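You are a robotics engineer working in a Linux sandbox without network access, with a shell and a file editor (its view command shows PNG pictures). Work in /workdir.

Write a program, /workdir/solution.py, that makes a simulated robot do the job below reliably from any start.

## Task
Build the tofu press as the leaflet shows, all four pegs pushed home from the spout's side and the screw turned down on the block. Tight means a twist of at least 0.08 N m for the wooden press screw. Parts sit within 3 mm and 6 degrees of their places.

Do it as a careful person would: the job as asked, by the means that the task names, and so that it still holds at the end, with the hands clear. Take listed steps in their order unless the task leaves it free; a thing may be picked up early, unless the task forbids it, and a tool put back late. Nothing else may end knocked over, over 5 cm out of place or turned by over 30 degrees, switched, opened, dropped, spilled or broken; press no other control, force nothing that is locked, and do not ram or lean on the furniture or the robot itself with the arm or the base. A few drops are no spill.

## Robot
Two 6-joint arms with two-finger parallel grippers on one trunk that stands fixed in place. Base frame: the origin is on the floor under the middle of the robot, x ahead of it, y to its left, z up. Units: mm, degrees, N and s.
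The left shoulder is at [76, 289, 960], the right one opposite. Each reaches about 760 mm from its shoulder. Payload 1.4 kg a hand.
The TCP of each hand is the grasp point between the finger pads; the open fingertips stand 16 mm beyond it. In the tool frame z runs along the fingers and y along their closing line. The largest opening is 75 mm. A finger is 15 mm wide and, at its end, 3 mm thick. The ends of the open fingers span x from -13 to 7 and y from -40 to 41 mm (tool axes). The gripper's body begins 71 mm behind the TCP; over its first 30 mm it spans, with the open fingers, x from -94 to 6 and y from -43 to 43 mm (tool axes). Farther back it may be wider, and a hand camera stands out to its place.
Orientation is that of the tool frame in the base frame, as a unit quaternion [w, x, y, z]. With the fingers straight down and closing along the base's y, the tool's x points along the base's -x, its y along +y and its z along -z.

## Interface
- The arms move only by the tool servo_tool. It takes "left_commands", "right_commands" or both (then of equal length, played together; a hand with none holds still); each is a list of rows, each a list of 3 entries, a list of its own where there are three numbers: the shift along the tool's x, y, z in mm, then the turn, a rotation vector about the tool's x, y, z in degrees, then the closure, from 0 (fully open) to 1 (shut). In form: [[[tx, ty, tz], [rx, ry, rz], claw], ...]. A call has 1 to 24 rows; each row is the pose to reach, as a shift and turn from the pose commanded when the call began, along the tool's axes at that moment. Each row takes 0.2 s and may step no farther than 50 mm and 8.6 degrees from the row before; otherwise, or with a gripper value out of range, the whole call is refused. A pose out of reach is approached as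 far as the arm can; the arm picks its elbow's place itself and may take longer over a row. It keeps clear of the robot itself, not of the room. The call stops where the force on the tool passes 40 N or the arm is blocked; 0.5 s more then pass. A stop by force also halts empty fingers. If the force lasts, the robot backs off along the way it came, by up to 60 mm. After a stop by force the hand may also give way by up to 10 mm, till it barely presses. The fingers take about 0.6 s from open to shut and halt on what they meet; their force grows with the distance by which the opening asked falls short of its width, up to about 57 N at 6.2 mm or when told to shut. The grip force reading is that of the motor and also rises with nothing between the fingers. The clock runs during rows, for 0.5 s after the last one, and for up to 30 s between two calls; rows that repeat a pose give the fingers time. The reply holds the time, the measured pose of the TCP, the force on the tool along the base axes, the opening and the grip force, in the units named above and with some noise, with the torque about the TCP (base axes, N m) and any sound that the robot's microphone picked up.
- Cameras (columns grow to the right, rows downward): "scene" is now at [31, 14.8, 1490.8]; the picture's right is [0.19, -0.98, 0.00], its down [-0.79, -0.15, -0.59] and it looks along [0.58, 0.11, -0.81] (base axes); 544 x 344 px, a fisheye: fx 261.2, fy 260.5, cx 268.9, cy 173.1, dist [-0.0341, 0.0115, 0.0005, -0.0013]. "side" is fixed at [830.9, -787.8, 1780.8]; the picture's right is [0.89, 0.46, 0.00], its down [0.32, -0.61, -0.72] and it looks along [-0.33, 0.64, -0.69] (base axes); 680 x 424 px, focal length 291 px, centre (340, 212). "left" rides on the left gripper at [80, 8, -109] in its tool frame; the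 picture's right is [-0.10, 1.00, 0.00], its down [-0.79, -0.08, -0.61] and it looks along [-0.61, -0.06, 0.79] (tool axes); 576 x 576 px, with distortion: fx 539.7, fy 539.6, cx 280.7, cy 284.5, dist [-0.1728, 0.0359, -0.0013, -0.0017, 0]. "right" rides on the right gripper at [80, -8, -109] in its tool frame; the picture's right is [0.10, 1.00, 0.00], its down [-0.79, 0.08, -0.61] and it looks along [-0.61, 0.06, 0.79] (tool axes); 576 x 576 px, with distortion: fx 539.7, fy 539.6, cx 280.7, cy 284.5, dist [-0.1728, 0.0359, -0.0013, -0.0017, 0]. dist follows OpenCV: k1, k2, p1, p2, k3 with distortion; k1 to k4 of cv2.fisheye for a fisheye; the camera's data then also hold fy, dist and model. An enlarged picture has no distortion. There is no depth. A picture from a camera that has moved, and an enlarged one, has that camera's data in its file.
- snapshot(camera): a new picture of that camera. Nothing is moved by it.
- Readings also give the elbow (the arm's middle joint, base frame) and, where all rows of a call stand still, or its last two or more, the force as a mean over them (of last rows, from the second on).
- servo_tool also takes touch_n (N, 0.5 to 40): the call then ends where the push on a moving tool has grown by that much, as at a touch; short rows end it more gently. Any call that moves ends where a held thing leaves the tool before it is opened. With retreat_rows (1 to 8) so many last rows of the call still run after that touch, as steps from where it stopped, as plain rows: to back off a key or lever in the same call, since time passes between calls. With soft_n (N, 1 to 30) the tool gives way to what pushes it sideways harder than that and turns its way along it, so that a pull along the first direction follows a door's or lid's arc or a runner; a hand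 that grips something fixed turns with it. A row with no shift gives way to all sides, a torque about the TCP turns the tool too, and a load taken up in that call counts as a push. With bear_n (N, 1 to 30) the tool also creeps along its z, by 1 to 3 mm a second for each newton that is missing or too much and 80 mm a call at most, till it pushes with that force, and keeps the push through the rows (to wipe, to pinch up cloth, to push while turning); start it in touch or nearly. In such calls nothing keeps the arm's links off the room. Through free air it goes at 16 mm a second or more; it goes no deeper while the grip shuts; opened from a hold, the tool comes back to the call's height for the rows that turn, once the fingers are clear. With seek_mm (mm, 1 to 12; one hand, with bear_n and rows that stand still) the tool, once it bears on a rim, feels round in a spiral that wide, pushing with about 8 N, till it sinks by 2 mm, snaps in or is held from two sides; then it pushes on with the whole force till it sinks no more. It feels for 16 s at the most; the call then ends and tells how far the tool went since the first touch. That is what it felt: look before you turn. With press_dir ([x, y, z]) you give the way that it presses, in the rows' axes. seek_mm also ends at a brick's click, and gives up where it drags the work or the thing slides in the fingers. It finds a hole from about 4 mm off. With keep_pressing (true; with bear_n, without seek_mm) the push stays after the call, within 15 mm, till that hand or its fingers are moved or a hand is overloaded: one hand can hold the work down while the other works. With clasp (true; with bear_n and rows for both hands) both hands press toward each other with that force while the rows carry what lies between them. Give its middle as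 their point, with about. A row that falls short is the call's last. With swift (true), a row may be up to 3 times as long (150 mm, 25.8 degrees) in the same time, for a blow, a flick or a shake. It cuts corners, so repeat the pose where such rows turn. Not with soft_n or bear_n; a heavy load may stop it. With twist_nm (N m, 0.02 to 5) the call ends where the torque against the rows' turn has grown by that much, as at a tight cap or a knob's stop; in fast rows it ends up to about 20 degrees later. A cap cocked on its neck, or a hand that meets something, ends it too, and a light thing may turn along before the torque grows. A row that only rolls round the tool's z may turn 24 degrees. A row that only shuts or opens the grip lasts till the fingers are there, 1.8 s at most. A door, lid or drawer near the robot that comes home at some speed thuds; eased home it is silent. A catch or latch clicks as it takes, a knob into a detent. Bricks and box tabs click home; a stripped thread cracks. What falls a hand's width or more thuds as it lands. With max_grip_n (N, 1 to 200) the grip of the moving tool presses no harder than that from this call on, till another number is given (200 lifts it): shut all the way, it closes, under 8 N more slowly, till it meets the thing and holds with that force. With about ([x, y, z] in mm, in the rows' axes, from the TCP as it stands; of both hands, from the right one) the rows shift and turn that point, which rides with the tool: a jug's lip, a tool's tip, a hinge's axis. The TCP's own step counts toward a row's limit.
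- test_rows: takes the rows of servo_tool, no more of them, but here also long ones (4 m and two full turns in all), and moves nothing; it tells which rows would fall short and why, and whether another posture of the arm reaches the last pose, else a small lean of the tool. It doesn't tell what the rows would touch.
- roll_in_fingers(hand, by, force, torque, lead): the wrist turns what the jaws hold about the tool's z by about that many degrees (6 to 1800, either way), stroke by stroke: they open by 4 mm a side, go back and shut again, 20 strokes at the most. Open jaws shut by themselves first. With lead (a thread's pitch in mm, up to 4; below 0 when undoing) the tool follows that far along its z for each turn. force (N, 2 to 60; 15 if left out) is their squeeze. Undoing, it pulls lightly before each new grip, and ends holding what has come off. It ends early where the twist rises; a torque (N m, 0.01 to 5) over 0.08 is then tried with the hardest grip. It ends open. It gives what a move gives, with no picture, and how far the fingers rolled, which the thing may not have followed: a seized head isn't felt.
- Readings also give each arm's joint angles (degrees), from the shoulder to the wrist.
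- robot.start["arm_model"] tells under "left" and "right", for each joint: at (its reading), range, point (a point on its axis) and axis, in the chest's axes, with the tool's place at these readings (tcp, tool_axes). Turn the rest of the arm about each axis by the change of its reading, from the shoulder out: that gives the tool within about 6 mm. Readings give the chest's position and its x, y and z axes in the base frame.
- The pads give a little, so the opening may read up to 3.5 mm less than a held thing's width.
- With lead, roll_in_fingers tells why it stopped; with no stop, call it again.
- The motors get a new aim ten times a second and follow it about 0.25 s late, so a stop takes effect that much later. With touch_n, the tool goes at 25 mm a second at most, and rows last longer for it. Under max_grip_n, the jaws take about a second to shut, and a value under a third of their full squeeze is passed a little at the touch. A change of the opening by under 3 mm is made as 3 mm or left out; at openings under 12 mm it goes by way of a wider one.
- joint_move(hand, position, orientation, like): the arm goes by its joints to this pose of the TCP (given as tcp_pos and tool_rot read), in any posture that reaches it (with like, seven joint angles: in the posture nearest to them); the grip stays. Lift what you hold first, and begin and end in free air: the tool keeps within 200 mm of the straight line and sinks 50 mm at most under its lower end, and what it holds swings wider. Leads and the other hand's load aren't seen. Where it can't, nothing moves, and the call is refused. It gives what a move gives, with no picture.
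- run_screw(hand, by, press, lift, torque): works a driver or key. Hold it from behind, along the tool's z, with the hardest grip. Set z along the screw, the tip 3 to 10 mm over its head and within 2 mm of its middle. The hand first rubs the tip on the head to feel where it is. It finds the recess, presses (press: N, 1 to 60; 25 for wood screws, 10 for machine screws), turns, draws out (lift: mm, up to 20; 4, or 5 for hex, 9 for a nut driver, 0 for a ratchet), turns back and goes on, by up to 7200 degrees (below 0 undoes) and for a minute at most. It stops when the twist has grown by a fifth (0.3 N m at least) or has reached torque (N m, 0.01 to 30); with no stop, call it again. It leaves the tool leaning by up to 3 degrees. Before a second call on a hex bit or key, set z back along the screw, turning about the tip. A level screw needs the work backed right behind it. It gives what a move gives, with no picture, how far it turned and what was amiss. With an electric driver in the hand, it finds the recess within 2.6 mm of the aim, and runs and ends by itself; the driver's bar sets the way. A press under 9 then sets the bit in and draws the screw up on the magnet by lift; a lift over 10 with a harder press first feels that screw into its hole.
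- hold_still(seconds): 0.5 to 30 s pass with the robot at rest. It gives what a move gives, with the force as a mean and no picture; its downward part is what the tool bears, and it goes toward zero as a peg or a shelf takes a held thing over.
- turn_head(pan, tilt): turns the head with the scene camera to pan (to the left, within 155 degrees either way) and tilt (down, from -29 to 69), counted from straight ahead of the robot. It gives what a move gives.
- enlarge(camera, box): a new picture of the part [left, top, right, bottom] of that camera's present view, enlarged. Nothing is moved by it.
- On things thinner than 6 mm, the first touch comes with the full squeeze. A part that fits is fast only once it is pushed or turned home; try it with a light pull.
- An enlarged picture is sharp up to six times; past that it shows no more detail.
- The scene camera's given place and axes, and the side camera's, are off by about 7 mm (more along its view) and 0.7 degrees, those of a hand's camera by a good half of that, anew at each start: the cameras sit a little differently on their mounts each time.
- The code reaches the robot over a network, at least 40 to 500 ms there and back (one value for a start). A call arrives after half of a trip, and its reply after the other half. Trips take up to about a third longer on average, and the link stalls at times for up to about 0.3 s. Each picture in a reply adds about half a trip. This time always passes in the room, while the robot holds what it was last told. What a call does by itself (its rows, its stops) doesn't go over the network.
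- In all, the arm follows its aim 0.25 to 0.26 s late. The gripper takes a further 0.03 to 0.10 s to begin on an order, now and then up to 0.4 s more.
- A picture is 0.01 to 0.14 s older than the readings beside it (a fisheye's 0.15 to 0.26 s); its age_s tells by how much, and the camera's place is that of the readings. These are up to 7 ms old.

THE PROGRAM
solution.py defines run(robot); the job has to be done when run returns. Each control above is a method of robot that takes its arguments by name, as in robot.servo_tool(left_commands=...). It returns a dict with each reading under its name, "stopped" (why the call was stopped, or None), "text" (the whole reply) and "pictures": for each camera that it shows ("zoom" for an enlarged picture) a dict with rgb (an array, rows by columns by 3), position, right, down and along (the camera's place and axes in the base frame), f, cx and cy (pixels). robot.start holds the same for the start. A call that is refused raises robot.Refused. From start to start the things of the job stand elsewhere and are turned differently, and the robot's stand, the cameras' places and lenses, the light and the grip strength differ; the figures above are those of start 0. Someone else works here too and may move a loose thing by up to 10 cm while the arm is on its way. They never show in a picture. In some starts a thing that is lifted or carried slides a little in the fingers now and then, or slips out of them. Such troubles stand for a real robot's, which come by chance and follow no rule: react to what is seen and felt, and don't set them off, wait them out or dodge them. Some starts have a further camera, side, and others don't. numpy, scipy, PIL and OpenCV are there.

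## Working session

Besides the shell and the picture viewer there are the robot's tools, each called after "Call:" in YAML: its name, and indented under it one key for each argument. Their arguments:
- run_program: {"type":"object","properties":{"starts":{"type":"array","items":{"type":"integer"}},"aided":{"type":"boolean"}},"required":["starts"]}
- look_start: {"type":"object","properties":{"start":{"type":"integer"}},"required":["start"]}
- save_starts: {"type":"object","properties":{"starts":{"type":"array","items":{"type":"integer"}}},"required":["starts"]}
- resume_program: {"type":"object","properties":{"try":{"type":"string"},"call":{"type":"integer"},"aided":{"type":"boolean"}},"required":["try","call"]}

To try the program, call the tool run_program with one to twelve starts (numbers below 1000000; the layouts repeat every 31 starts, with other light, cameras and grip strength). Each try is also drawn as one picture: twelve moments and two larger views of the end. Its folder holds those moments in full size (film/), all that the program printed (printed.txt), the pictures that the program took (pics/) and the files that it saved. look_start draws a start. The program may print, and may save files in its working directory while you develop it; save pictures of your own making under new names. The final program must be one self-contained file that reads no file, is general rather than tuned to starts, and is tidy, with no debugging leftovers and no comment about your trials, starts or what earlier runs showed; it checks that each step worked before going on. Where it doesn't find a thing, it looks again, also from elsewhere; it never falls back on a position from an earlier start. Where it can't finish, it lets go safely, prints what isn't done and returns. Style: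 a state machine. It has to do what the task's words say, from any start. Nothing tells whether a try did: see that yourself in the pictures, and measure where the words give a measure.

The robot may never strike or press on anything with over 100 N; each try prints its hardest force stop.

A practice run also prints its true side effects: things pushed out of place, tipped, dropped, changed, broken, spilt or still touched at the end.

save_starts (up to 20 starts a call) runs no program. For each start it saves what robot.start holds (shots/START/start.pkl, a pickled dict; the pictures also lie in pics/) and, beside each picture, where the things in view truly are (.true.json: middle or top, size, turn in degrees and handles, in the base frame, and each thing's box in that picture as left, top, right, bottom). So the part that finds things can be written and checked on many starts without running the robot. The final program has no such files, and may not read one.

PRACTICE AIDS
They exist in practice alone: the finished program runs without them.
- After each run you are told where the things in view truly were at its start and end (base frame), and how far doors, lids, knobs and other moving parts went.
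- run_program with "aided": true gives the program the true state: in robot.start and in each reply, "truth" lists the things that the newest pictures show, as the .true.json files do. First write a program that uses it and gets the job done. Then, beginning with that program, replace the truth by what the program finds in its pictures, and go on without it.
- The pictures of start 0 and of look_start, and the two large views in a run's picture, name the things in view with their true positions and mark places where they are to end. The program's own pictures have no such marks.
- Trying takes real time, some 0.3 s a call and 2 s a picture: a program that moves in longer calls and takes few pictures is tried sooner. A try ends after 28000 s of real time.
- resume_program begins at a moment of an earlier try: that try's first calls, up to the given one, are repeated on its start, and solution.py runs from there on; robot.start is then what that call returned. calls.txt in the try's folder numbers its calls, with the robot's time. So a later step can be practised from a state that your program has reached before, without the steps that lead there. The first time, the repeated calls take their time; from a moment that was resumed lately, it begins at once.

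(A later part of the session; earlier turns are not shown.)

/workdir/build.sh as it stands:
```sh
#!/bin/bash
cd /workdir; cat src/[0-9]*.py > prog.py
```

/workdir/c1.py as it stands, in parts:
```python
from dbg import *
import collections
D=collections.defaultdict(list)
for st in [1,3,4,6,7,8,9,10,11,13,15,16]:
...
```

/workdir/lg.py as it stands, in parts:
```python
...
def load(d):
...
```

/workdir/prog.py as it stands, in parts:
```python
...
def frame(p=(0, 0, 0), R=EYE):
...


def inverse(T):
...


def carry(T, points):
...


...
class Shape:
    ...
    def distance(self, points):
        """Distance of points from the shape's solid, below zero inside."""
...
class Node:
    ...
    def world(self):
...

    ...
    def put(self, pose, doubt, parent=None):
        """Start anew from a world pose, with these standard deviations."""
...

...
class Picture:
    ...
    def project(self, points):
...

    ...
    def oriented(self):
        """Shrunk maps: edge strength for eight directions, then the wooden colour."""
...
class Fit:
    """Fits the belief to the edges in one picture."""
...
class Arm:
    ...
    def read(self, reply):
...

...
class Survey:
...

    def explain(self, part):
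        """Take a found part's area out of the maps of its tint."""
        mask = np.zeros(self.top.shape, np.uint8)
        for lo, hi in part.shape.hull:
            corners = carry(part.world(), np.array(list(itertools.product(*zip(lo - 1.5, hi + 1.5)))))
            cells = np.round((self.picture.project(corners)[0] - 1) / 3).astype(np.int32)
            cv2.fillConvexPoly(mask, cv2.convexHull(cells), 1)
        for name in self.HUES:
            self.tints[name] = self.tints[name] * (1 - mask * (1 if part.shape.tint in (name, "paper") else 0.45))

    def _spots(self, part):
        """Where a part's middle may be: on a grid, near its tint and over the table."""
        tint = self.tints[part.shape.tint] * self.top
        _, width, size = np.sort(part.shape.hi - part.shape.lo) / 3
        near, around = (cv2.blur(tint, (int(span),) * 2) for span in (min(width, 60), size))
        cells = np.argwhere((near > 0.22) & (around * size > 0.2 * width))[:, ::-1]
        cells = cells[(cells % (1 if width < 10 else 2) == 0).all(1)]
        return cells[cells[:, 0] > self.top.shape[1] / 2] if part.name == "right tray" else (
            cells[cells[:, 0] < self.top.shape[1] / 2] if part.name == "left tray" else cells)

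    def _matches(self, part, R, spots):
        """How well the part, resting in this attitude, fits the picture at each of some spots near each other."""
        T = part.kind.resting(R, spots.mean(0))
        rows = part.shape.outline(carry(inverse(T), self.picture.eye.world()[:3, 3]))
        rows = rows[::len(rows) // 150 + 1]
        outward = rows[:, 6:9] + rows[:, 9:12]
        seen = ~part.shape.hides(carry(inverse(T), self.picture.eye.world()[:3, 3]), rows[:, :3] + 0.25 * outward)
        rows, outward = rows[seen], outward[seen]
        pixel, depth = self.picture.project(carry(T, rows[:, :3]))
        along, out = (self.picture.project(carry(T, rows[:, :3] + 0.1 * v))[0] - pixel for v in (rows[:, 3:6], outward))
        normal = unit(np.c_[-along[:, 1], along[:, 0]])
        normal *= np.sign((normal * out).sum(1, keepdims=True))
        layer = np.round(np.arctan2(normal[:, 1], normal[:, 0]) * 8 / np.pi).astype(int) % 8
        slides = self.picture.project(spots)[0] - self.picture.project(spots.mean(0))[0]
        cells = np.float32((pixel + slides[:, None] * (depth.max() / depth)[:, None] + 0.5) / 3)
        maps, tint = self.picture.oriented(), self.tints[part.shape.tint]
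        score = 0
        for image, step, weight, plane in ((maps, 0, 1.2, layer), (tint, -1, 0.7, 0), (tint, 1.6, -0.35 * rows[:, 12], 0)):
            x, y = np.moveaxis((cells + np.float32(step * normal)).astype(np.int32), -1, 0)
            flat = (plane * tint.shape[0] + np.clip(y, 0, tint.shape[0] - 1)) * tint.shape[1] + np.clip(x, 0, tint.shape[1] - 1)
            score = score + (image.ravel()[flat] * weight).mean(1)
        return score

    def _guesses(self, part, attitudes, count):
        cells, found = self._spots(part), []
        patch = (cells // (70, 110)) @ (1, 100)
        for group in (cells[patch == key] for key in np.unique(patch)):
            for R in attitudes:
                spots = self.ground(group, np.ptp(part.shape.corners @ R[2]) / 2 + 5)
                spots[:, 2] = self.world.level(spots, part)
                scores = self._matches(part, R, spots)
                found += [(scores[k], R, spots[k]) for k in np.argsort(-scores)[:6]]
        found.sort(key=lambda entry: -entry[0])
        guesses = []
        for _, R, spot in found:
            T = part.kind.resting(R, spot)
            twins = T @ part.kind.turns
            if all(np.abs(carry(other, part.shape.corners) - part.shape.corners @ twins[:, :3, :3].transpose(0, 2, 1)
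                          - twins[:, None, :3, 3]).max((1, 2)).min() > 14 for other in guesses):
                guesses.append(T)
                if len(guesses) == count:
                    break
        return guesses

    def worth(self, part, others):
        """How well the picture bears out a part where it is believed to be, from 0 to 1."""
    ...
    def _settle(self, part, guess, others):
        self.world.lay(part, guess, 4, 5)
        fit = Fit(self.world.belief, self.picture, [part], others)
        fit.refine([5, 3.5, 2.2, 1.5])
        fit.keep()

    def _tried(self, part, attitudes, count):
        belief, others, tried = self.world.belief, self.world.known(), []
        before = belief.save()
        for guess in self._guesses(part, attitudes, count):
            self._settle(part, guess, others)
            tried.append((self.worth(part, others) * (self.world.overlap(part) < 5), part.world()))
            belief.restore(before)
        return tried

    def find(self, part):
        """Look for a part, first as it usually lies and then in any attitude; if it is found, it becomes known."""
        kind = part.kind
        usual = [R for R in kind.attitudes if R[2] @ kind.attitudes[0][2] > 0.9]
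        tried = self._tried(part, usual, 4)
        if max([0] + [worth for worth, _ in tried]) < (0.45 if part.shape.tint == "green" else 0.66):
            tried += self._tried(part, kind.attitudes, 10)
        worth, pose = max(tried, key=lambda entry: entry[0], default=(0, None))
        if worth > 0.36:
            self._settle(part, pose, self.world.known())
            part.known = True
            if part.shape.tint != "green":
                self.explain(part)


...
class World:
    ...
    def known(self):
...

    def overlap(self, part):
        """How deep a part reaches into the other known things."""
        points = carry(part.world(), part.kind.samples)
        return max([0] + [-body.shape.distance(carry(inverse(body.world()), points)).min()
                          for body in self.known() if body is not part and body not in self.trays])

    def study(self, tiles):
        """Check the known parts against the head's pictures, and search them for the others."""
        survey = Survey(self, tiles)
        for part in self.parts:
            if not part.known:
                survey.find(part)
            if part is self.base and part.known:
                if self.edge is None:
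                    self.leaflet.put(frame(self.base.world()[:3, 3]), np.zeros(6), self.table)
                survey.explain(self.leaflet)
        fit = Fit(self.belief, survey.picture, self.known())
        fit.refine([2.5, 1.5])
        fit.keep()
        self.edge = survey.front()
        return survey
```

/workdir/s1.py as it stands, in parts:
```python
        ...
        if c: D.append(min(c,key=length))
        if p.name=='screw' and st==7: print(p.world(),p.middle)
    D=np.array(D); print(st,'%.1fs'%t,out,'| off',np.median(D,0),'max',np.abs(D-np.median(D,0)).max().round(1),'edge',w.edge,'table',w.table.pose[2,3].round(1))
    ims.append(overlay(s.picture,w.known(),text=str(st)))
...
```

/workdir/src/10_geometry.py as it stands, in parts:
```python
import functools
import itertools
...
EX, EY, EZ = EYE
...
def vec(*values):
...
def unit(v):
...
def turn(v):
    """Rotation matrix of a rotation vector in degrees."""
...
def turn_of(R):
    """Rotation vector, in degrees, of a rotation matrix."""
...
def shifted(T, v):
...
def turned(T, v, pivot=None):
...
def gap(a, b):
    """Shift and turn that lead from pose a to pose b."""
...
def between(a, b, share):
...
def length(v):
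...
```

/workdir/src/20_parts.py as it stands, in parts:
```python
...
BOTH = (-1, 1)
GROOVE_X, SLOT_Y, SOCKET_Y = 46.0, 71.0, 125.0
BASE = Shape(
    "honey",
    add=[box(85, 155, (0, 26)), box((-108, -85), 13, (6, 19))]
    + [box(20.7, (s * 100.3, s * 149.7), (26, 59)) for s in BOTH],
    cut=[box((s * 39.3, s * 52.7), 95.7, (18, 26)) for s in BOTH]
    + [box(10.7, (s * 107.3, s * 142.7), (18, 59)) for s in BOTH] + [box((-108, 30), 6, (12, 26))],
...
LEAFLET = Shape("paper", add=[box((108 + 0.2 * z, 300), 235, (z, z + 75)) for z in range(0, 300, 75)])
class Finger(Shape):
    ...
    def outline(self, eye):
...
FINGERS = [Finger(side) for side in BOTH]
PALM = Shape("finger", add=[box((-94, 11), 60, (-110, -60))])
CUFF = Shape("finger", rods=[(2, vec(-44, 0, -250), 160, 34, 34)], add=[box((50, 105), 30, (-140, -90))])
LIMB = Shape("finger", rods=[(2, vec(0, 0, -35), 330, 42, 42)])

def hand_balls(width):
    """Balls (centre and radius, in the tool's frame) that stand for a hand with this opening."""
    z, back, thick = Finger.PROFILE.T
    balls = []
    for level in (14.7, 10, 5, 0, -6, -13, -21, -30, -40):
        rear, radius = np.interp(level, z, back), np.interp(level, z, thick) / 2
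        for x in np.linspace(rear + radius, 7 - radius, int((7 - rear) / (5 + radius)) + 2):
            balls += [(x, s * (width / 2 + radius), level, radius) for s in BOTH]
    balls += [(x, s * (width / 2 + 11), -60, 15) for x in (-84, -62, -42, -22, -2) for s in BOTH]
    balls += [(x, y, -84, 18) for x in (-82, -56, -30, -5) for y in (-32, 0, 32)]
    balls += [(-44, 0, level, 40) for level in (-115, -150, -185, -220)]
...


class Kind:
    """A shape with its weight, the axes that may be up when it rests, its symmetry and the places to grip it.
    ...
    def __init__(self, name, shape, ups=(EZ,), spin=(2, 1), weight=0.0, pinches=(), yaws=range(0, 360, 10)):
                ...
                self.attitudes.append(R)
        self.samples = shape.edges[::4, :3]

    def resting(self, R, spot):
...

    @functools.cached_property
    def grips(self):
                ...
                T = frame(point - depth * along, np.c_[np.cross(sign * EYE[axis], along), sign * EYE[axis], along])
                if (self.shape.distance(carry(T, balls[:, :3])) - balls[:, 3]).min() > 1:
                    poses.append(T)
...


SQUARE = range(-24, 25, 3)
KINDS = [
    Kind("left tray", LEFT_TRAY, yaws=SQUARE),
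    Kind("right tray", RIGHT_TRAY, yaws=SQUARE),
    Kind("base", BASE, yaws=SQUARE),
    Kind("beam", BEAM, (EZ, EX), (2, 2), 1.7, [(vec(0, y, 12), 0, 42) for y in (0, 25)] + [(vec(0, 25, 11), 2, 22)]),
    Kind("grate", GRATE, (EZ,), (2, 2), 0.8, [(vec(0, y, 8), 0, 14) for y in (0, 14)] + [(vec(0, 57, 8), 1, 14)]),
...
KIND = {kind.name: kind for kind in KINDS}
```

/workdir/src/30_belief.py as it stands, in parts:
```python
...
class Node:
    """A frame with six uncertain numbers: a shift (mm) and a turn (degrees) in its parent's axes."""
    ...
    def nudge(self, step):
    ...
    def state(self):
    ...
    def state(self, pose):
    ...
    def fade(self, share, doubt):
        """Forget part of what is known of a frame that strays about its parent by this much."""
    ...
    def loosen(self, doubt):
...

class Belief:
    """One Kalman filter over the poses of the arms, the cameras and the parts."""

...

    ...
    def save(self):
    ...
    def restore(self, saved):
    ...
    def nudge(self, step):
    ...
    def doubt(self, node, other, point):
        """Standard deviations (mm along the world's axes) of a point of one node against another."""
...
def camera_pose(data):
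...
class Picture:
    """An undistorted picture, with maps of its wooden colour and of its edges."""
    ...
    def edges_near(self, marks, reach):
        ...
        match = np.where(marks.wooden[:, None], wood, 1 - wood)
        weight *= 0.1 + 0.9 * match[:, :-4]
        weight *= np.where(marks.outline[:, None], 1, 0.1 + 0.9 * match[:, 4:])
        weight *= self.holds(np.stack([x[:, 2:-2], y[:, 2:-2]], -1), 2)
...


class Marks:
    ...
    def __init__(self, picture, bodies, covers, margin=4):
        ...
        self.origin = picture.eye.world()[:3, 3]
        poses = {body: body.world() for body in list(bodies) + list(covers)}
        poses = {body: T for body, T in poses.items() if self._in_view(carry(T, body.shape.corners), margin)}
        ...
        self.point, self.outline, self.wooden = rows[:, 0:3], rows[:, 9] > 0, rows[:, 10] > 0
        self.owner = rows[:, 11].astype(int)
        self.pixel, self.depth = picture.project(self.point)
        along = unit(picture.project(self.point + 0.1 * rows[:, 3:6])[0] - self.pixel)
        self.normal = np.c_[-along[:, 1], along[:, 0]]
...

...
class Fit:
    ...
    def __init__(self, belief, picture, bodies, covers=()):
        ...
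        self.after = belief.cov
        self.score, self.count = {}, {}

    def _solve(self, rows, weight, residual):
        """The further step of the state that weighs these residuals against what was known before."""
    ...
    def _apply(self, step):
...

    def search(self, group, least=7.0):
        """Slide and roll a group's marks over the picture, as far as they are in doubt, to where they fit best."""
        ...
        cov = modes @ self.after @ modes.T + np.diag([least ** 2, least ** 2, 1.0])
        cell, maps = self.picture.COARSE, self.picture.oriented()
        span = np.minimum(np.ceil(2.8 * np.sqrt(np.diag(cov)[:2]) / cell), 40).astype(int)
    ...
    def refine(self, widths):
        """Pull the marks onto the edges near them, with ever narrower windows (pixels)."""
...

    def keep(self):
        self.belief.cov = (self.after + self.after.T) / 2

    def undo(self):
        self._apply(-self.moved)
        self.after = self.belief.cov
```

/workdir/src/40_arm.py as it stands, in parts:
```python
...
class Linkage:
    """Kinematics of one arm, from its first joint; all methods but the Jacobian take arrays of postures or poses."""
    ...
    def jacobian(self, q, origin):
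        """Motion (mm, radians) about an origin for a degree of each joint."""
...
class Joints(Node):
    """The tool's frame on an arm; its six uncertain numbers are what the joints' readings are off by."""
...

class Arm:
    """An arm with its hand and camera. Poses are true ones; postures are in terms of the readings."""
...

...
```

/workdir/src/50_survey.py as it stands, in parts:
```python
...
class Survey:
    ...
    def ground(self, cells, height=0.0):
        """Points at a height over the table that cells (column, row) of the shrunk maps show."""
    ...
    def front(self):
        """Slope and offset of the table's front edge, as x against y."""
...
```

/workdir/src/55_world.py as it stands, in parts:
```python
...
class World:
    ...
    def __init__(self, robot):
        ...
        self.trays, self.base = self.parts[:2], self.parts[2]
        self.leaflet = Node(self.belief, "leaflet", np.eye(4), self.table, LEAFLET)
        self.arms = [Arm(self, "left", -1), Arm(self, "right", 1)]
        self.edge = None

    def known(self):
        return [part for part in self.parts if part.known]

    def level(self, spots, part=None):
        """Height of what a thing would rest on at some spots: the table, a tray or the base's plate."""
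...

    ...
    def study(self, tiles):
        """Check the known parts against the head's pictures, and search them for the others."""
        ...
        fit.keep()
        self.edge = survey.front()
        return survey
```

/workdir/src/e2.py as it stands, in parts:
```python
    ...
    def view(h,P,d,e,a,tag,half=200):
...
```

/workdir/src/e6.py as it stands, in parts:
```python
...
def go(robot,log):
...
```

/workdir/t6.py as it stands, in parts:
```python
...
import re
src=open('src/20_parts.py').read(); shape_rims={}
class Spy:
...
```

```bash
cd /workdir && python3 - <<'E'
s=open('src/50_survey.py').read()
a=s.index('    def explain('); b=s.index('    def _spots')
s=s[:a]+'''    def _area(self, body):
        mask = np.zeros(self.top.shape, np.uint8)
        for lo, hi in body.shape.hull:
            corners = carry(body.world(), np.array(list(itertools.product(*zip(lo - 1.5, hi + 1.5)))))
            cells = np.round((self.picture.project(corners)[0] - 1) / 3).astype(np.int32)
            cv2.fillConvexPoly(mask, cv2.convexHull(cells), 1)
        return mask

    def _unexplained(self, part):
        """The map of a part's tint, faded where known things account for it."""
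        tint = self.tints[part.shape.tint]
        for body in self.world.known() + [self.world.leaflet] * self.world.base.known:
            if body.shape.tint != "green":
                tint = tint * (1 - self._area(body) * {"paper": 1, "honey": 0.8}.get(body.shape.tint, 0.6))
        return tint.astype(np.float32)

'''+s[b:]
s=s.replace('''    def _spots(self, part):''','''    def _spots(self, part, tint):''').replace('''        tint = self.tints[part.shape.tint] * self.top
''','').replace("cv2.blur(tint, (int(span),) * 2)","cv2.blur(tint * self.top, (int(span),) * 2)")
s=s.replace("def _matches(self, part, R, spots):","def _matches(self, part, tint, R, spots):").replace('''        maps, tint = self.picture.oriented(), self.tints[part.shape.tint]
        score = 0
''','''        maps, score = self.picture.oriented(), 0
''').replace("self._matches(part, R, spots)","self._matches(part, tint, R, spots)")
s=s.replace('''        cells, found = self._spots(part), []
''','''        tint = self._unexplained(part)
        cells, found = self._spots(part, tint), []
''')
s=s.replace("for _, R, spot in found:","for _, R, spot in found[:300]:")
s=s.replace('''.max((1, 2)).min() > 14 for other in guesses):''','''.max((1, 2)).min() > 14 for other in guesses) and self.world.overlap(part, T) < 5:''')
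s=s.replace("self.world.overlap(part) < 5","self.world.overlap(part, part.world()) < 4")
s=s.replace('''            part.known = True
            if part.shape.tint != "green":
                self.explain(part)
''','''            part.known = True
''')
open('src/50_survey.py','w').write(s)
s=open('src/55_world.py').read()
s=s.replace('''    def overlap(self, part):
        """How deep a part reaches into the other known things."""
        points = carry(part.world(), part.kind.samples)
        return max([0] + [-body.shape.distance(carry(inverse(body.world()), points)).min()
                          for body in self.known() if body is not part and body not in self.trays])
''','''    def overlap(self, part, pose):
        """How deep a part in this pose would reach into the other parts."""
        balls = carry(pose, part.kind.balls[:, :3])[None], part.kind.balls[:, 3]
        return -self.clearance(*balls, [body for body in self.known() if body is not part and body not in self.trays])[0]

    def clearance(self, centres, radii, bodies, enough=20.0):
        """For each of some sets of balls, its distance from the nearest of the bodies."""
        points = centres.reshape(-1, 3)
        radii = np.broadcast_to(radii, centres.shape[:2]).ravel()
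        best = np.full(len(points), enough)
        lo, hi = points.min(0) - radii.max() - enough, points.max(0) + radii.max() + enough
        for body in bodies:
            T = body.world()
            corners = carry(T, body.shape.corners)
            if (corners.min(0) < hi).all() and (corners.max(0) > lo).all():
                local = carry(inverse(T), points)
                near = np.flatnonzero(np.maximum(body.shape.lo - local, local - body.shape.hi).max(1) < radii + enough)
                best[near] = np.minimum(best[near], body.shape.distance(local[near]) - radii[near])
        return best.reshape(len(centres), -1).min(1)
''')
a=s.index('        for part in self.parts:\n            if not part.known'); b=s.index('        fit = Fit(')
s=s[:a]+'''        for _ in range(2):
            for part in self.parts:
                if part.known and part.parent is self.table and part not in self.trays:
                    part.known = survey.worth(part, [body for body in self.known() if body is not part]) > 0.5 + 0.15 * (part.shape.tint != "red")
                if not part.known:
                    survey.find(part)
                if part is self.base and self.edge is None:
                    self.leaflet.put(frame(self.base.world()[:3, 3]), np.zeros(6), self.table)
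'''+s[b:]
open('src/55_world.py','w').write(s)
s=open('src/20_parts.py').read()
s=s.replace('''        self.samples = shape.edges[::4, :3]
''','''        self.balls = self._fill(shape)

    @staticmethod
    def _fill(shape):
        """Balls that stand for the part: large ones inside it, and points along its edges."""
        grid = np.stack(np.meshgrid(*[np.linspace(a + 4, b - 4, int((b - a) / 9) + 2) for a, b in zip(shape.lo, shape.hi)]), -1)
        inner = np.c_[grid.reshape(-1, 3), -shape.distance(grid.reshape(-1, 3))]
        inner, rim = inner[inner[:, 3] > 3], shape.edges[shape.edges[:, 13] % 7 == 0, :3]
        return np.vstack([inner[::len(inner) // 60 + 1], np.c_[rim, np.zeros(len(rim))]])
''')
open('src/20_parts.py','w').write(s)
s=open('s1.py').read()
s=s.replace("\n        if p.name=='screw' and st==7: print(p.world(),p.middle)","").replace("'edge',w.edge","w.parts[2+np.abs(D-np.median(D,0)).max(1).argmax()].name,'edge',w.edge")
open('s1.py','w').write(s)
E
./build.sh; export OMP_NUM_THREADS=1; python3 -c "
from prog import *
print([(k.name,len(k.balls)) for k in KINDS])"; python3 s1.py 1 3 4 8 9 13 > o1.txt & sleep 5; python3 s1.py 7 10 6 11 16 15; wait; cat o1.txt
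```

```text
[('left tray', 937), ('right tray', 464), ('base', 715), ('beam', 268), ('grate', 261), ('upright', 164), ('lid', 205), ('long board', 215), ('end board', 184), ('screw', 103), ('block', 86), ('peg', 32)]
7 11.8s  0.69 0.54 0.81 0.87 0.91 0.87 0.86 0.81 0.76 0.70 0.82 0.77 0.70 0.63 0.73 0.72 0.71 0.71 | off [-7.68 -5.39  1.35] max 17.0 beam edge [  0.02 284.37] table 738.6
10 11.4s  0.63 0.54 0.83 0.88 0.89 0.88 0.85 0.79 0.83 0.74 0.84 0.79 0.68 0.56 0.75 0.74 0.72 0.74 | off [ 2.12 -2.4   2.62] max 7.6 beam edge [  0.01 278.77] table 737.4
6 15.7s  0.69 0.46 0.88 0.80 0.85 0.84 0.81 0.76 0.81 0.71 0.74 0.63 0.76 0.74 0.77 0.77 0.78 0.71 | off [-2.71 -7.49  2.37] max 6.1 upright edge [  0.01 234.63] table 737.6
11 12.3s  0.70 0.53 0.84 0.88 0.88 0.88 0.86 0.81 0.82 0.77 0.81 0.82 0.54 0.58 0.76 0.73 0.71 0.75 | off [  3.42 -11.42   5.56] max 4.2 upright edge [  0.   278.82] table 734.4
16 12.5s  0.72 0.56 0.82 0.91 0.89 0.89 0.87 0.79 0.82 0.75 0.83 0.78 0.55 0.54 0.73 0.72 0.70 0.74 | off [ 10.53 -16.49  -3.34] max 2.3 block edge [ -0.   273.93] table 743.3
15 13.2s  0.70 0.54 0.80 0.88 0.89 0.88 0.85 0.70 0.83 0.74 0.81 0.76 0.73 0.63 0.77 0.76 0.73 0.73 | off [-11.17  -5.24  11.98] max 3.6 screw edge [  0.   343.74] table 728.0
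1 12.3s  0.70 0.52 0.82 0.88 0.90 0.88 0.87 0.79 0.80 0.75 0.82 0.78 0.64 0.69 0.75 0.73 0.73 0.74 | off [-1.3  -7.11  5.31] max 11.0 beam edge [  0.01 284.01] table 734.7
3 10.8s  0.75 0.52 0.82 0.87 0.82 0.86 0.84 0.78 0.84 0.80 0.85 0.78 0.71 0.60 0.76 0.72 0.75 0.66 | off [ 11.87 -15.67   2.  ] max 5.7 upright edge [  0.01 320.62] table 738.0
4 10.3s  0.70 0.52 0.78 0.89 0.88 0.88 0.86 0.72 0.81 0.72 0.83 0.76 0.82 0.72 0.78 0.76 0.77 0.75 | off [0.56 3.2  8.24] max 10.1 beam edge [  0.02 330.72] table 731.8
8 10.2s  0.74 0.67 0.78 0.92 0.90 0.89 0.86 0.78 0.79 0.77 0.81 0.78 0.56 0.57 0.69 0.67 0.67 0.67 | off [ 0.47 -2.96  5.83] max 5.7 beam edge [  0.01 330.99] table 734.2
9 11.7s  0.69 0.57 0.83 0.88 0.89 0.86 0.86 0.79 0.80 0.78 0.84 0.79 0.68 0.74 0.74 0.72 0.75 0.76 | off [ 8.26 -4.78  4.25] max 2.1 base edge [ -0.   325.09] table 735.7
13 14.0s  0.71 0.58 0.83 0.84 0.89 0.89 0.87 0.84 0.82 0.75 0.80 0.76 0.51 0.58 0.77 0.74 0.75 0.74 | off [-17.97  -8.07   2.31] max 6.7 beam edge [  0.   349.04] table 737.7
```

```bash
cd /workdir && df -h . | tail -1 && python3 - <<'E'
s=open('src/40_arm.py').read()
a=s.index('class Arm:')
s=s[:a]+'''class Trouble(Exception):
    """Something did not go as planned; the state machine takes stock and goes on from there."""


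class Arm:
    """An arm with its hand and camera. Poses are true ones; postures are in terms of the readings."""
    FRICTION = vec(0.38, 0.75, 0.55, 0.38, 0.4, 0.36)
    PLAY = vec(0.14, 0, 0, 0, 0.03, 0.04)
    STIFFNESS = vec(1.4, 1.4, 1.4, 0.175, 0.175, 0.175)
    OFFSETS = vec(0.15, 0.7, 0.35, 2.5, 1.4, 2.5)
    WOBBLE = vec(0.6, 0.7, 0.5, 0.08, 0.08, 0.08)
    OPEN = 75.0

    def __init__(self, world, name, side):
        start, belief = world.robot.start, world.belief
        self.world, self.name, self.side = world, name, side
        self.linkage, self.root = Linkage(side), vec(*start["chest position"]) + vec(60, -300 * side, 0)
        self.stand = Node(belief, "stand", frame(self.root, turn((0, -0.6, 0))))
        self.joints = Joints(belief, self.linkage, self.stand)
        self.hand = Node(belief, name, np.eye(4), self.joints)
        self.mount = inverse(self._tool(start)) @ camera_pose(start["pictures"][name])
        self.eye = Node(belief, name, self.mount.copy(), self.hand)
        self.fingers = [Fixture(shape, self.hand) for shape in FINGERS]
        self.limbs = [Fixture(LIMB, self.stand) for _ in range(2)]
        self.covers = self.fingers + self.limbs + [Fixture(PALM, self.hand), Fixture(CUFF, self.hand)]
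        self.stand.loosen([9, 4, 3, 0.35, 0.4, 0.45])
        self.joints.loosen(self.OFFSETS)
        self.hand.loosen(self.WOBBLE)
        self.eye.loosen([4, 2.5, 4.5, 0.3, 0.3, 0.3])
        self.play, self.bias, self.friction = np.zeros(6), np.zeros(6), self.FRICTION.copy()
        self.raw, self.claw, self.held, self.load = None, 0.0, None, 0.0
        self.read(start)
        self.aim = self.raw
        self.parking = self.linkage.solve(frame(vec(170, -230 * side, 50), np.diag([-1.0, 1, -1])))[0]

    def _tool(self, reply):
        w, x, y, z = reply[self.name + "_tool_rot"]
        return frame(reply[self.name + "_tcp_pos"], Rotation.from_quat([x, y, z, w]).as_matrix())

    @property
    def q(self):
        return self.joints.q

    @property
    def pose(self):
        return self.hand.world()

    def read(self, reply):
        self.width = reply[self.name + "_gripper_width"]
        for finger, side in zip(self.fingers, BOTH):
            finger.pose = frame((0, side * self.width / 2, 0))
        self.note(self._tool(reply))

    def note(self, tool):
        """Take in a reading of the tool's pose; a move makes the true pose a little less certain."""
        raw = self.linkage.solve(shifted(tool, -self.root))[0]
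        step = raw - (raw if self.raw is None else self.raw)
        self.raw, self.play = raw, np.clip(self.play - step, -self.PLAY, self.PLAY)
        self.joints.q = raw + self.play
        self.joints.nudge(0)
        travel = np.abs(step).max()
        self.hand.fade(np.exp(-0.25 * min(travel, 1.0) - travel / 15), self.WOBBLE)
        self.joints.loosen(0.015 * np.sqrt(np.abs(step)))
        points = self.linkage.points(self.q)
        for limb, a, b in zip(self.limbs, points, points[1:]):
            along = unit(b - a)
            across = unit(np.cross(EZ, points[2]))
            limb.pose = frame(a, np.c_[np.cross(across, along), across, along])

    def solve(self, T):
        """Postures for true tool poses, and the room that they leave."""
        q, room = self.linkage.solve(inverse(self.stand.pose) @ T @ inverse(self.hand.pose))
        q = q - self.joints.offset
        return q, np.minimum(room, self.linkage.room(q))

    def forward(self, q):
        return self.stand.pose @ self.linkage.forward(q + self.joints.offset) @ self.hand.pose

    def give(self, q, force, point):
        """By how much the soft joints yield when a point of the tool exerts a force."""
        rows = self.linkage.jacobian(q, carry(self.linkage.forward(q), point))[:3]
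        return np.degrees(force @ rows) / 1000 / self.STIFFNESS

    def spaced(self, start, path, shift, rot):
        """The path with points put in, so that no step is longer than this."""
        out = []
        for q in path:
            poses = self.linkage.forward(np.linspace(start, q, 9))
            moved = np.linalg.norm(np.diff(poses[:, :3, 3], axis=0), axis=1).max()
            spun = np.linalg.norm(turn_of(poses[1:, :3, :3] @ poses[:-1, :3, :3].transpose(0, 2, 1)), axis=1).max()
            count = int(max(8 * moved / shift, 8 * spun / rot, np.abs(q - start).max() / (1.5 * rot)) + 1)
            out += list(np.linspace(start, q, count + 1)[1:])
            start = q
        return out

    def send(self, aims, **options):
        """Play joint aims, with the claw as it is set."""
        aims = self.spaced(self.aim, aims, 46, 8)
        while aims:
            chunk, aims = aims[:24], aims[24:]
            poses = inverse(self.linkage.forward(self.aim)) @ self.linkage.forward(np.array(chunk))
            rows = [[T[:3, 3].tolist(), turn_of(T).tolist(), self.claw] for T in poses]
            reply = self.world.servo(**{self.name + "_commands": rows}, **options)
            if reply["stopped"] or "out of reach" in reply["text"]:
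                self.aim = self.raw
                raise Trouble(f"the {self.name} arm was stopped: {reply['stopped'] or 'out of reach'}")
            self.aim = chunk[-1]

    def follow(self, path, push=None, free=True):
        """Run through postures, aiming ahead by the joints' friction and by what bears the load.

        A push is a force and the point of the tool that is to exert it; it builds up over the first rows.
        After a move through free air, what the joints missed by is learnt.
        """
        aims, way, last = [], np.zeros(6), self.q
        for k, q in enumerate(path):
            moving = np.abs(q - last) > 0.04
            way, last = np.where(moving, np.sign(q - last), way), np.where(moving, q, last)
            aim = q + self.bias
            if self.held:
                aim = aim + self.give(q, self.load * EZ, carry(self.held.pose, self.held.kind.centre))
            lead = self.friction * way
            if push:
                extra = self.give(q, *push) * min((k + 1) / 2, 1)
                aim, lead = aim + extra, np.where(np.abs(extra) > 0.5, self.friction * np.sign(extra), lead)
            aims.append(aim + lead)
        aims.append(aims[-1] if push else aim)
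        self.send(np.clip(aims, self.linkage.LIMITS[:, 0] + vec(1, 1, 5, 1, 1, 1), self.linkage.LIMITS[:, 1] - 1))
        if free:
            missed = np.clip(path[-1] - self.q, -0.8, 0.8)
            self.bias = np.clip(self.bias + 0.35 * missed, -2.5, 2.5)
            self.friction = np.clip(self.friction + 0.08 * missed * way, 0.6 * self.FRICTION, 1.5 * self.FRICTION)

    def glide(self, poses, pace=8.0, **how):
        """Move the tool along straight lines through poses, by about so many mm a row."""
        stations, last = [], self.pose
        for T in poses:
            shift, rot = gap(last, T)
            count = int(max(length(shift), 1.5 * length(rot)) / pace + 1)
            stations += [between(last, T, (k + 1) / count) for k in range(count)]
            last = T
        path, room = self.solve(np.array(stations))
        if room[len(room) // 2:].min() < -3:
            raise Trouble(f"the {self.name} arm does not reach")
        self.follow(path, **how)

    def settle(self, T, within, tries=4, points=None):
        """Correct until the tool, or some points that ride with it, are this near to a pose."""
        points = vec(0, 0, 10)[None] if points is None else points
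        for k in range(tries + 1):
            if (np.abs(carry(T, points) - carry(self.pose, points)) < within).all():
                return True
            if k < tries:
                self.glide([T], 4)
        return False

    def jaws(self, opening, force=200):
        """Set the fingers' opening; at zero they shut on what is between them."""
        self.claw = float(np.clip(1 - opening / self.OPEN, 0, 1))
        self.send([self.aim], max_grip_n=force)

    def ease(self):
        """Stop pushing: aim at where the arm is."""
        self.send([self.q + self.bias] * 2)
'''
open('src/40_arm.py','w').write(s)

s=open('src/30_belief.py').read()
s=s.replace('''class Belief:''','''class Fixture(Node):
    """A body whose pose on its parent is not in doubt."""

    def __init__(self, shape, parent, pose=np.eye(4)):
        self.shape, self.parent, self.pose = shape, parent, pose

    def chain(self):
        return self.parent.chain()


class Belief:''')
s=s.replace('''        weight *= 0.1 + 0.9 * match[:, :-4]
''','''        light = profile.sum(2)
        darker = np.clip((0.8 * light[:, 4:] - light[:, :-4]) / (0.2 * light[:, 4:] + 1), 0, 1)
        weight *= 0.1 + 0.9 * np.where(marks.dark[:, None], darker, match[:, :-4])
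''')
s=s.replace('''        self.owner = rows[:, 11].astype(int)
''','''        self.owner = rows[:, 11].astype(int)
        self.dark = np.array([body.shape.tint == "finger" for body in bodies], bool)[self.owner]
''')
s=s.replace("poses = {body: body.world() for body in list(bodies) + list(covers)}","poses = {body: body.world() for body in [*bodies, *covers]}")
s=s.replace('''    def search(self, group, least=7.0):''','''    def jump(self, rng):
        """Start from a random state that the belief allows."""
        values, axes = np.linalg.eigh(self.belief.cov)
        self._apply(axes @ (np.sqrt(np.maximum(values, 0)) * rng.normal(size=len(values))))

    def search(self, group, least=5.0):''')
s=s.replace('''
    def undo(self):
        self._apply(-self.moved)
        self.after = self.belief.cov
''','')
open('src/30_belief.py','w').write(s)

s=open('src/20_parts.py').read()
s=s.replace('''                if (self.shape.distance(carry(T, balls[:, :3])) - balls[:, 3]).min() > 1:''','''                if all((self.shape.distance(carry(T, balls[:, :3] - back * EZ)) - balls[:, 3]).min() > 1 for back in (0, 12, 25)):''')
s=s.replace('''Kind("base", BASE, yaws=SQUARE),''','''Kind("base", BASE, pinches=[(vec(-99, 0, 12.5), 1, 26)], yaws=SQUARE),''')
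open('src/20_parts.py','w').write(s)

s=open('src/55_world.py').read()
s=s.replace('''        self.leaflet = Node(self.belief, "leaflet", np.eye(4), self.table, LEAFLET)
''','''        self.leaflet = Fixture(LEAFLET, self.table)
''').replace("self.leaflet.put(frame(self.base.world()[:3, 3]), np.zeros(6), self.table)","self.leaflet.pose = frame(self.base.pose[:3, 3])")
s=s.replace('''        self.edge = None

''','''        self.edge, self.lens, self.rng = None, robot.start["pictures"]["scene"], np.random.default_rng(0)

    def servo(self, **arguments):
        reply = self.robot.servo_tool(**arguments)
        for arm in self.arms:
            arm.read(reply)
        return reply

''')
s=s.replace('''    def level(self''','''    def obstacles(self, part=None):
        return [body for body in self.known() if body is not part and body.parent in (self.table, self.base)] + [self.leaflet]

    def level(self''')
s+='''
    def aim_head(self):
        self.robot.turn_head(pan=0, tilt=52)
        self.head.put(camera_pose(self.robot.snapshot(camera="scene")["pictures"]["scene"]), [7, 7, 9, 0.7, 0.7, 0.7])

    def head_picture(self, point, half):
        """A part of the head's view about a point, reaching so many of its pixels to each side."""
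        local, lens = carry(inverse(self.head.pose), point), self.lens
        angle = np.arctan2(length(local[:2]), local[2])
        pixel = vec(lens["cx"], lens["cy"]) + lens["f"] * angle * (1 + lens["dist"][0] * angle ** 2) * unit(local[:2])
        x, y = np.clip(pixel, half, vec(*lens["rgb"].shape[1::-1]) - half).astype(int).tolist()
        return self.robot.enlarge(camera="scene", box=[x - half, y - half, x + half, y + half])["pictures"]["zoom"]

    def survey(self):
        return self.study([self.head_picture(vec(440, y, self.table.pose[2, 3]), 74) for y in (-480, -160, 160, 480)])

    def picture(self, arm, focus):
        if arm is None:
            return Picture(self.head_picture(focus, 45), self.head)
        height, width = self.robot.start["pictures"][arm.name]["rgb"].shape[:2]
        data = self.robot.enlarge(camera=arm.name, box=[0, 0, width, height])["pictures"]["zoom"]
        arm.note(camera_pose(data) @ inverse(arm.mount))
        return Picture(data, arm.eye)

    def _fitted(self, picture, bodies, covers, singles, tries):
        """The best of some fits of the belief to a picture; the belief is left in that fit's state."""
        before, best = self.belief.save(), None
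        for attempt in range(tries):
            self.belief.restore(before)
            fit = Fit(self.belief, picture, bodies, covers)
            if attempt > 1:
                fit.jump(self.rng)
            if attempt != 1:
                for group in [[body for body in bodies if body not in singles]] + [[body] for body in singles if body in bodies]:
                    fit.search(group)
            fit.refine([12, 8, 5, 3.5, 2.2, 1.5] if attempt > 1 or fit.spread > 25 else [6, 4, 2.5, 1.5])
            if best is None or fit.merit(singles) > best[0].merit(singles):
                best = fit, self.belief.save()
            if best[0].merit(singles) > 0.58:
                break
        self.belief.restore(best[1])
        return best[0]

    def look(self, arm=None, focus=None, watch=(), fingers=False, tries=3):
        """Take a picture with a hand or the head and learn from it. Watched parts may have shifted a little.

        Returns, for each body that should show, whether the picture bears it out.
        """
        picture = self.picture(arm, focus)
        covers = [cover for other in self.arms for cover in other.covers if other is not arm or cover in arm.covers[:2]]
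        if fingers:
            fit = self._fitted(picture, arm.fingers, [], [], tries)
            if fit.total() > 0.4:
                fit.keep()
        singles = [part for part in self.known() if part in watch or part.parent not in (self.table, self.base)]
        bodies, before = self.known(), self.belief.save()
        fit = self._fitted(picture, bodies, covers, singles, tries)
        verdict = {body: fit.score[body] > 0.36 for body in fit.count if fit.count[body] >= 10}
        if not all(verdict.values()):
            doubtful = [body for body in verdict if not verdict[body]]
            self.belief.restore(before)
            fit = self._fitted(picture, [body for body in bodies if body not in doubtful], covers + doubtful, singles, 2)
        if fit.total() > 0.42:
            fit.keep()
            return verdict
        self.belief.restore(before)
        return dict.fromkeys(verdict, False)
'''
s=s.replace("        self.edge = survey.front()\n        return survey\n","        self.edge, self.top = survey.front(), survey.outline()\n")
s=s.replace("        return self.study([","        self.study([").replace("self.edge, self.lens, self.rng = None, robot","self.edge = self.top = None\n        self.lens, self.rng = robot")
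open('src/55_world.py','w').write(s)

s=open('src/30_belief.py').read()
s=s.replace("        self.score, self.count = {}, {}\n\n    def _solve","        self.score, self.count, self.spread = {}, {}, 0.0\n\n    def _solve")
s=s.replace("        cell, maps = self.picture.COARSE","        self.spread = max(self.spread, np.sqrt(cov.diagonal().max()))\n        cell, maps = self.picture.COARSE")
s=s.replace('''    def keep(self):''','''    def merit(self, singles):
        """The total, in which some bodies count as much as all the others."""
        scores = [self.score[body] for body in singles if self.count.get(body, 0) >= 10]
        return (self.total() + min(scores + [self.total()])) / 2

    def keep(self):''')
open('src/30_belief.py','w').write(s)
s=open('src/50_survey.py').read()
s=s.replace('''    def _area(''','''    def outline(self):
        """The corners of the table's top, as far as it is in view."""
        return self.ground(cv2.convexHull(cv2.findNonZero(self.top))[:, 0])[:, :2].astype(np.float32)

    def _area(''')
open('src/50_survey.py','w').write(s)
E
cat > src/60_plan.py <<'E'


# ---------------------------------------------------------------- the leaflet's steps

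class Step:
    """One part's place in the press, and how it gets there.

    It enters so many mm (depth) before its seat. With a lean (degrees toward x and toward y), one corner goes
    in first, well inside the opening (inset), and is then led to the walls. Hosts are (earlier step, point):
    the place follows where those parts truly are at these points. Gates are depths at which it meets more edges.
    """

    def __init__(self, kind, at, depth, corner=(0, 0), lean=(0, 0), inset=(0, 0), hosts=(), gates=(), way=-EZ):
        self.kind, self.place, self.depth, self.way = KIND[kind], frame(at), depth, way
        self.corner, self.lean, self.inset, self.hosts, self.gates = vec(*corner), vec(*lean), vec(*inset), hosts, gates
        self.signs = list(itertools.product(*[BOTH if angle else (1,) for angle in lean]))
        self.tip = vec(70, 0, 0) if kind == "peg" else vec(0, 0, 0)

    def pose(self, left, signs=(1, 1), inset=0.0, lean=0.0):
        """The part's pose relative to its seat with so many mm left to go, and these shares of inset and lean."""
        toward_x, toward_y = lean * self.lean * signs
        T = turned(np.eye(4), (-toward_y, toward_x, 0), np.append(self.corner * signs, 0))
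        return shifted(T, np.append(-inset * self.inset * signs, 0) - left * self.way)

    def hover(self, signs, height=4.0):
        return self.pose(self.depth + height, signs, 1, 1)

    def entry(self, signs):
        """The poses from the hover to where the part is caught in the opening."""
        if not self.lean.any():
            return [self.pose(self.depth - 6)]
        return [self.pose(self.depth - down, signs, inset, lean) for down, inset, lean in
                ((2, 1, 1), (4, -0.8, 1), (5, -0.8, 0.55), (6.5, -0.7, 0.15), (7.5, 0, 0))]


def leaflet():
    steps = [Step("long board", (x, 0, 18), 8, (6, 95), (14, 1.5), (3, 2.5)) for x in (GROOVE_X, -GROOVE_X)]
    sides = steps[:2]
    steps += [Step("end board", (0, y, 26), 60, (70, 6), (0, 12), (0, 3), gates=(30,),
                   hosts=[(side, vec(side.place[0, 3], y, 70)) for side in sides]) for y in (-SLOT_Y, SLOT_Y)]
    steps += [Step(kind, (0, 0, z), 86 - z, (39, 64), (7, 4), (3, 3)) for kind, z in (("grate", 26), ("lid", 42))]
    steps += [Step("block", (0, 0, 92), 9, hosts=[(steps[-1], vec(0, 0, 96))])]
    posts = [Step("upright", (0, y, 18), 41, (10, 17), (10, 7), (3, 3)) for y in (SOCKET_Y, -SOCKET_Y)]
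    steps += posts + [Step("peg", (-40.7, y, 43), 50, gates=(39, 19), way=EX) for y in (-SOCKET_Y, SOCKET_Y)]
    beam = Step("beam", (0, 0, 127), 49, (10.7, 136.7), (10, 0), (-3, 0),
                hosts=[(post, vec(0, post.place[1, 3], 176)) for post in posts])
    steps += [beam] + [Step("peg", (-41, post.place[1, 3], 154), 39, way=EX,
                            hosts=[(post, vec(0, post.place[1, 3], 154))]) for post in posts[::-1]]
    return steps + [Step("screw", (0, 0, 143), 6, hosts=[(beam, vec(0, 0, 149))])]


STEPS = leaflet()


# ---------------------------------------------------------------- choosing grips and ways

Move = collections.namedtuple("Move", "cost arm part grip width start end signs")


class Planner:
    """Finds an arm and a grip that suit both where a part lies and where it is to go."""
    STANDOFF, LIFT = 42.0, 24.0

    def __init__(self, world):
        self.world = world

    def free(self, poses, balls, bodies, enough=8.0):
        """Distance of balls that ride with each of some poses from the bodies and the table."""
        centres = balls[:, :3] @ poses[:, :3, :3].transpose(0, 2, 1) + poses[:, None, :3, 3]
        above = (centres[..., 2] - balls[:, 3]).min(1) - self.world.table.pose[2, 3]
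        return np.minimum(above, self.world.clearance(centres, balls[:, 3], bodies, enough))

    def rate(self, arm, part, rest, routes, grips, widths):
        """Drawback, by route, twin and grip, of holding a part at rest and along a route of poses."""
        local = part.kind.turns[:, None] @ grips
        poses = rest @ local
        stations = [poses, poses @ frame((0, 0, -self.STANDOFF))] + [T @ local for route in routes for T in route]
        stations = np.array(stations)
        q, room = arm.solve(stations)
        tilt = np.degrees(np.arccos(-np.clip(stations[..., 2, 2], -1, 1)))
        costs = 0.2 * np.maximum(18 - room, 0) + 0.04 * np.maximum(tilt - 45, 0) + 0.1 * np.maximum(q[..., 0] - 55, 0)
        costs[(room < 5) | (tilt > 85) | (q[..., 0] > 88)] = np.inf
        owners = np.repeat(np.arange(len(routes)), [len(route) for route in routes])
        alive = np.isfinite(costs[:2].max(0)) & np.any([np.isfinite(costs[2:][owners == k].max(0)) for k in range(len(routes))], 0)
        bodies = self.world.obstacles(part)
        for index, station in enumerate(stations):
            for width in np.unique(widths):
                chosen = alive & (widths == width) & np.isfinite(costs[index])
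                if chosen.any():
                    free = self.free(station[chosen], hand_balls(width + 7 * (index < 2)), bodies)
                    costs[index][chosen] += np.where(free < 0.8, np.inf, 0.5 * np.maximum(5 - free, 0))
            if index < 2:
                alive &= np.isfinite(costs[index])
        costs[:, ~alive] = np.inf
        return np.array([np.vstack([costs[:2], costs[2:][owners == k]]).max(0) for k in range(len(routes))])

    def ends(self, part, rest, routes, wanted=None):
        """For each arm and grip: the least drawback, and the route and twin that have it."""
        grips, widths, _ = part.kind.grips
        costs, choices = np.full((2, len(grips)), np.inf), np.zeros((2, len(grips), 2), int)
        for k, arm in enumerate(self.world.arms):
            chosen = np.arange(len(grips)) if wanted is None else np.flatnonzero(wanted[k])
            if len(chosen):
                rated = self.rate(arm, part, rest, routes, grips[chosen], widths[chosen])
                flat = rated.reshape(-1, len(chosen))
                costs[k, chosen], choices[k, chosen] = flat.min(0), np.transpose(np.unravel_index(flat.argmin(0), rated.shape[:2]))
        return costs, choices

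    def resting(self, part, pose, wanted=None):
        return self.ends(part, pose, [[shifted(pose, self.LIFT * EZ)]], wanted)

    def seated(self, part, step, seat, wanted=None):
        return self.ends(part, seat, [[seat @ step.hover(signs, 14), seat @ step.entry(signs)[0]] for signs in step.signs], wanted)

    def _best(self, part, first, last, end, signs):
        grips, widths, drawbacks = part.kind.grips
        total = first[0] + last[0] + drawbacks
        k, g = np.unravel_index(total.argmin(), total.shape)
        if np.isinf(total[k, g]):
            return None
        turns, (route, twin) = part.kind.turns, last[1][k, g]
        return Move(total[k, g], self.world.arms[k], part, grips[g], widths[g], turns[first[1][k, g, 1]],
                    end @ turns[twin] if signs is None else turns[twin], signs and signs[route])

    def direct(self, part, step, seat):
        """A move straight into the press, if there is one."""
        first = self.resting(part, part.world())
        return self._best(part, first, self.seated(part, step, seat, np.isfinite(first[0])), None, step.signs)

    def spots(self, part, R, lane):
        """Free places at which a part could be laid in this attitude, the handiest first."""
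        world, kind = self.world, part.kind
        spots = np.array([(x, y, 0.0) for x in range(260, 560, 15) for y in range(-690, 700, 15)])
        reach = np.abs((kind.shape.corners - kind.centre) @ R.T).max(0)[:2] + 14
        grid = np.array([(x, y, 0) for x in np.linspace(-reach[0], reach[0], int(reach[0] / 5))
                         for y in np.linspace(-reach[1], reach[1], int(reach[1] / 5))])
        grid = grid[kind.shape.distance((grid + 3 * EZ - np.ptp(kind.shape.corners @ R[2]) / 2 * EZ) @ R + kind.centre) < 16]
        spots = spots[[cv2.pointPolygonTest(world.top, (x, y), True) > reach.max() + 10 for x, y, _ in spots]]
        spots = spots[(spots[:, 1] + reach[1] < lane[0]) | (spots[:, 1] - reach[1] > lane[1])]
        spots[:, 2] = world.level(spots)
        points = spots[:, None] + grid
        even = np.ptp(world.level(points.reshape(-1, 3)).reshape(len(spots), -1), axis=1) < 1
        spots, points = spots[even], points[even]
        if len(spots):
            spots = spots[np.minimum(*[world.clearance(points + z * EZ, np.zeros(1), world.obstacles(part), 3) for z in (2.5, 12)]) > 2]
        ranges = np.min([np.linalg.norm(spots[:, :2] - arm.root[:2], axis=1) for arm in world.arms], 0)
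        noise = world.rng.uniform(0, 120, len(spots))
        return spots[np.argsort(np.abs(ranges - 340) + 0.3 * np.linalg.norm(spots - part.middle, axis=1) + noise)]

    def stopover(self, part, onward, lane, first=None):
        """A move to a free place from which one of the onward grips can take the part."""
        first = self.resting(part, part.world()) if first is None else first
        wanted = np.isfinite(first[0]) | np.isfinite(onward)
        attitudes = part.kind.attitudes[::3] if len(part.kind.attitudes) > 20 else part.kind.attitudes[::2]
        attitudes = [R for R in attitudes if part.kind.steady(R)]
        places, found = [self.spots(part, R, lane) for R in attitudes], []
        for rank in range(14):
            for R, spots in zip(attitudes, places):
                if rank * rank < len(spots):
                    pose = part.kind.resting(R, spots[rank * rank])
                    there = self.resting(part, pose, wanted)
                    move = self._best(part, first, there, pose, None)
                    later = (there[0] + onward + part.kind.grips[2]).min()
                    if move and np.isfinite(later):
                        found.append(move._replace(cost=move.cost + later))
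            if len(found) > 3:
                break
        return min(found, key=lambda move: move.cost, default=None)

    def opening(self, move, pose):
        """The opening that leaves the fingers the most room on both sides at a tool pose."""
        gaps = np.arange(3.0, 10.1)
        stations = np.array([pose @ frame((0, 0, -back)) for back in (0, 8, 16, 25)])
        bodies = self.world.obstacles(move.part) + [Fixture(move.part.shape, self.world.table, inverse(self.world.table.pose) @ pose @ inverse(move.grip))]
        free = [self.free(stations, hand_balls(move.width + 2 * g), bodies, 12).min() + 0.15 * g for g in gaps]
        return min(move.width + 2 * gaps[np.argmax(free)], Arm.OPEN)

    def _raised(self, arm, q, height):
        """The posture with the tool higher, and drawn in as far as the arm needs."""
        T = shifted(arm.forward(q), height * EZ)
        inward = unit((arm.root - T[:3, 3]) * (1, 1, 0))
        postures, room = arm.solve(np.array([shifted(T, inward * d) for d in range(0, 200, 8)]))
        return postures[np.argmax(room > 4)] if height and room.max() > 4 else q

    def way(self, arm, goal):
        """Postures through which the arm, with what it holds, gets to a posture without touching anything."""
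        balls, bodies = hand_balls(arm.width), self.world.obstacles(arm.held)
        if arm.held:
            balls = np.vstack([balls, np.c_[carry(arm.held.pose, arm.held.kind.balls[:, :3]), arm.held.kind.balls[:, 3]]])
        heights, best = (0, 35, 70, 110, 160, 220), (-np.inf, None)
        ups = [[self._raised(arm, q, h) for h in heights] for q in (arm.q, goal)]
        for i, j in sorted(itertools.product(range(len(heights)), repeat=2), key=lambda pair: sum(pair) + 0.4 * abs(pair[0] - pair[1])):
            corners = [ups[0][i]] * (i > 0) + [ups[1][j]] * (j > 0) + [goal]
            poses = arm.forward(np.array([arm.q] + arm.spaced(arm.q, corners, 18, 7)))
            free = self.free(poses, balls, bodies, 24)
            gone = np.insert(np.cumsum(np.linalg.norm(np.diff(poses[:, :3, 3], axis=0), axis=1)), 0, 0)
            needed = np.minimum(np.minimum(free[0] + 0.25 * np.maximum(gone - 30, 0), free[-1] + 0.25 * np.maximum(gone[-1] - gone - 30, 0)) - 2.5, 20)
            margin = (free - needed).min()
            if margin > best[0]:
                best = margin, corners
            if margin >= 0:
                break
        return best[1]
E
python3 - <<'E'
s=open('/workdir/src/10_geometry.py').read()
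s=s.replace('import functools','import collections\nimport functools')
open('/workdir/src/10_geometry.py','w').write(s)
s=open('/workdir/src/20_parts.py').read()
s=s.replace('''    @functools.cached_property''','''    def steady(self, R):
        """Whether the part may be left in this attitude."""
        return self.name in ("long board", "end board", "upright", "beam") and R[2, 2] > -0.5 or R[2] @ self.attitudes[0][2] > 0.9

    @functools.cached_property''')
s=s.replace("def hand_balls(width):","@functools.lru_cache(64)\ndef hand_balls(width):")
open('/workdir/src/20_parts.py','w').write(s)
E
./build.sh; python3 -c "import prog"
```

```text
/dev/vda        252G  2.2G   80G   3% /
```

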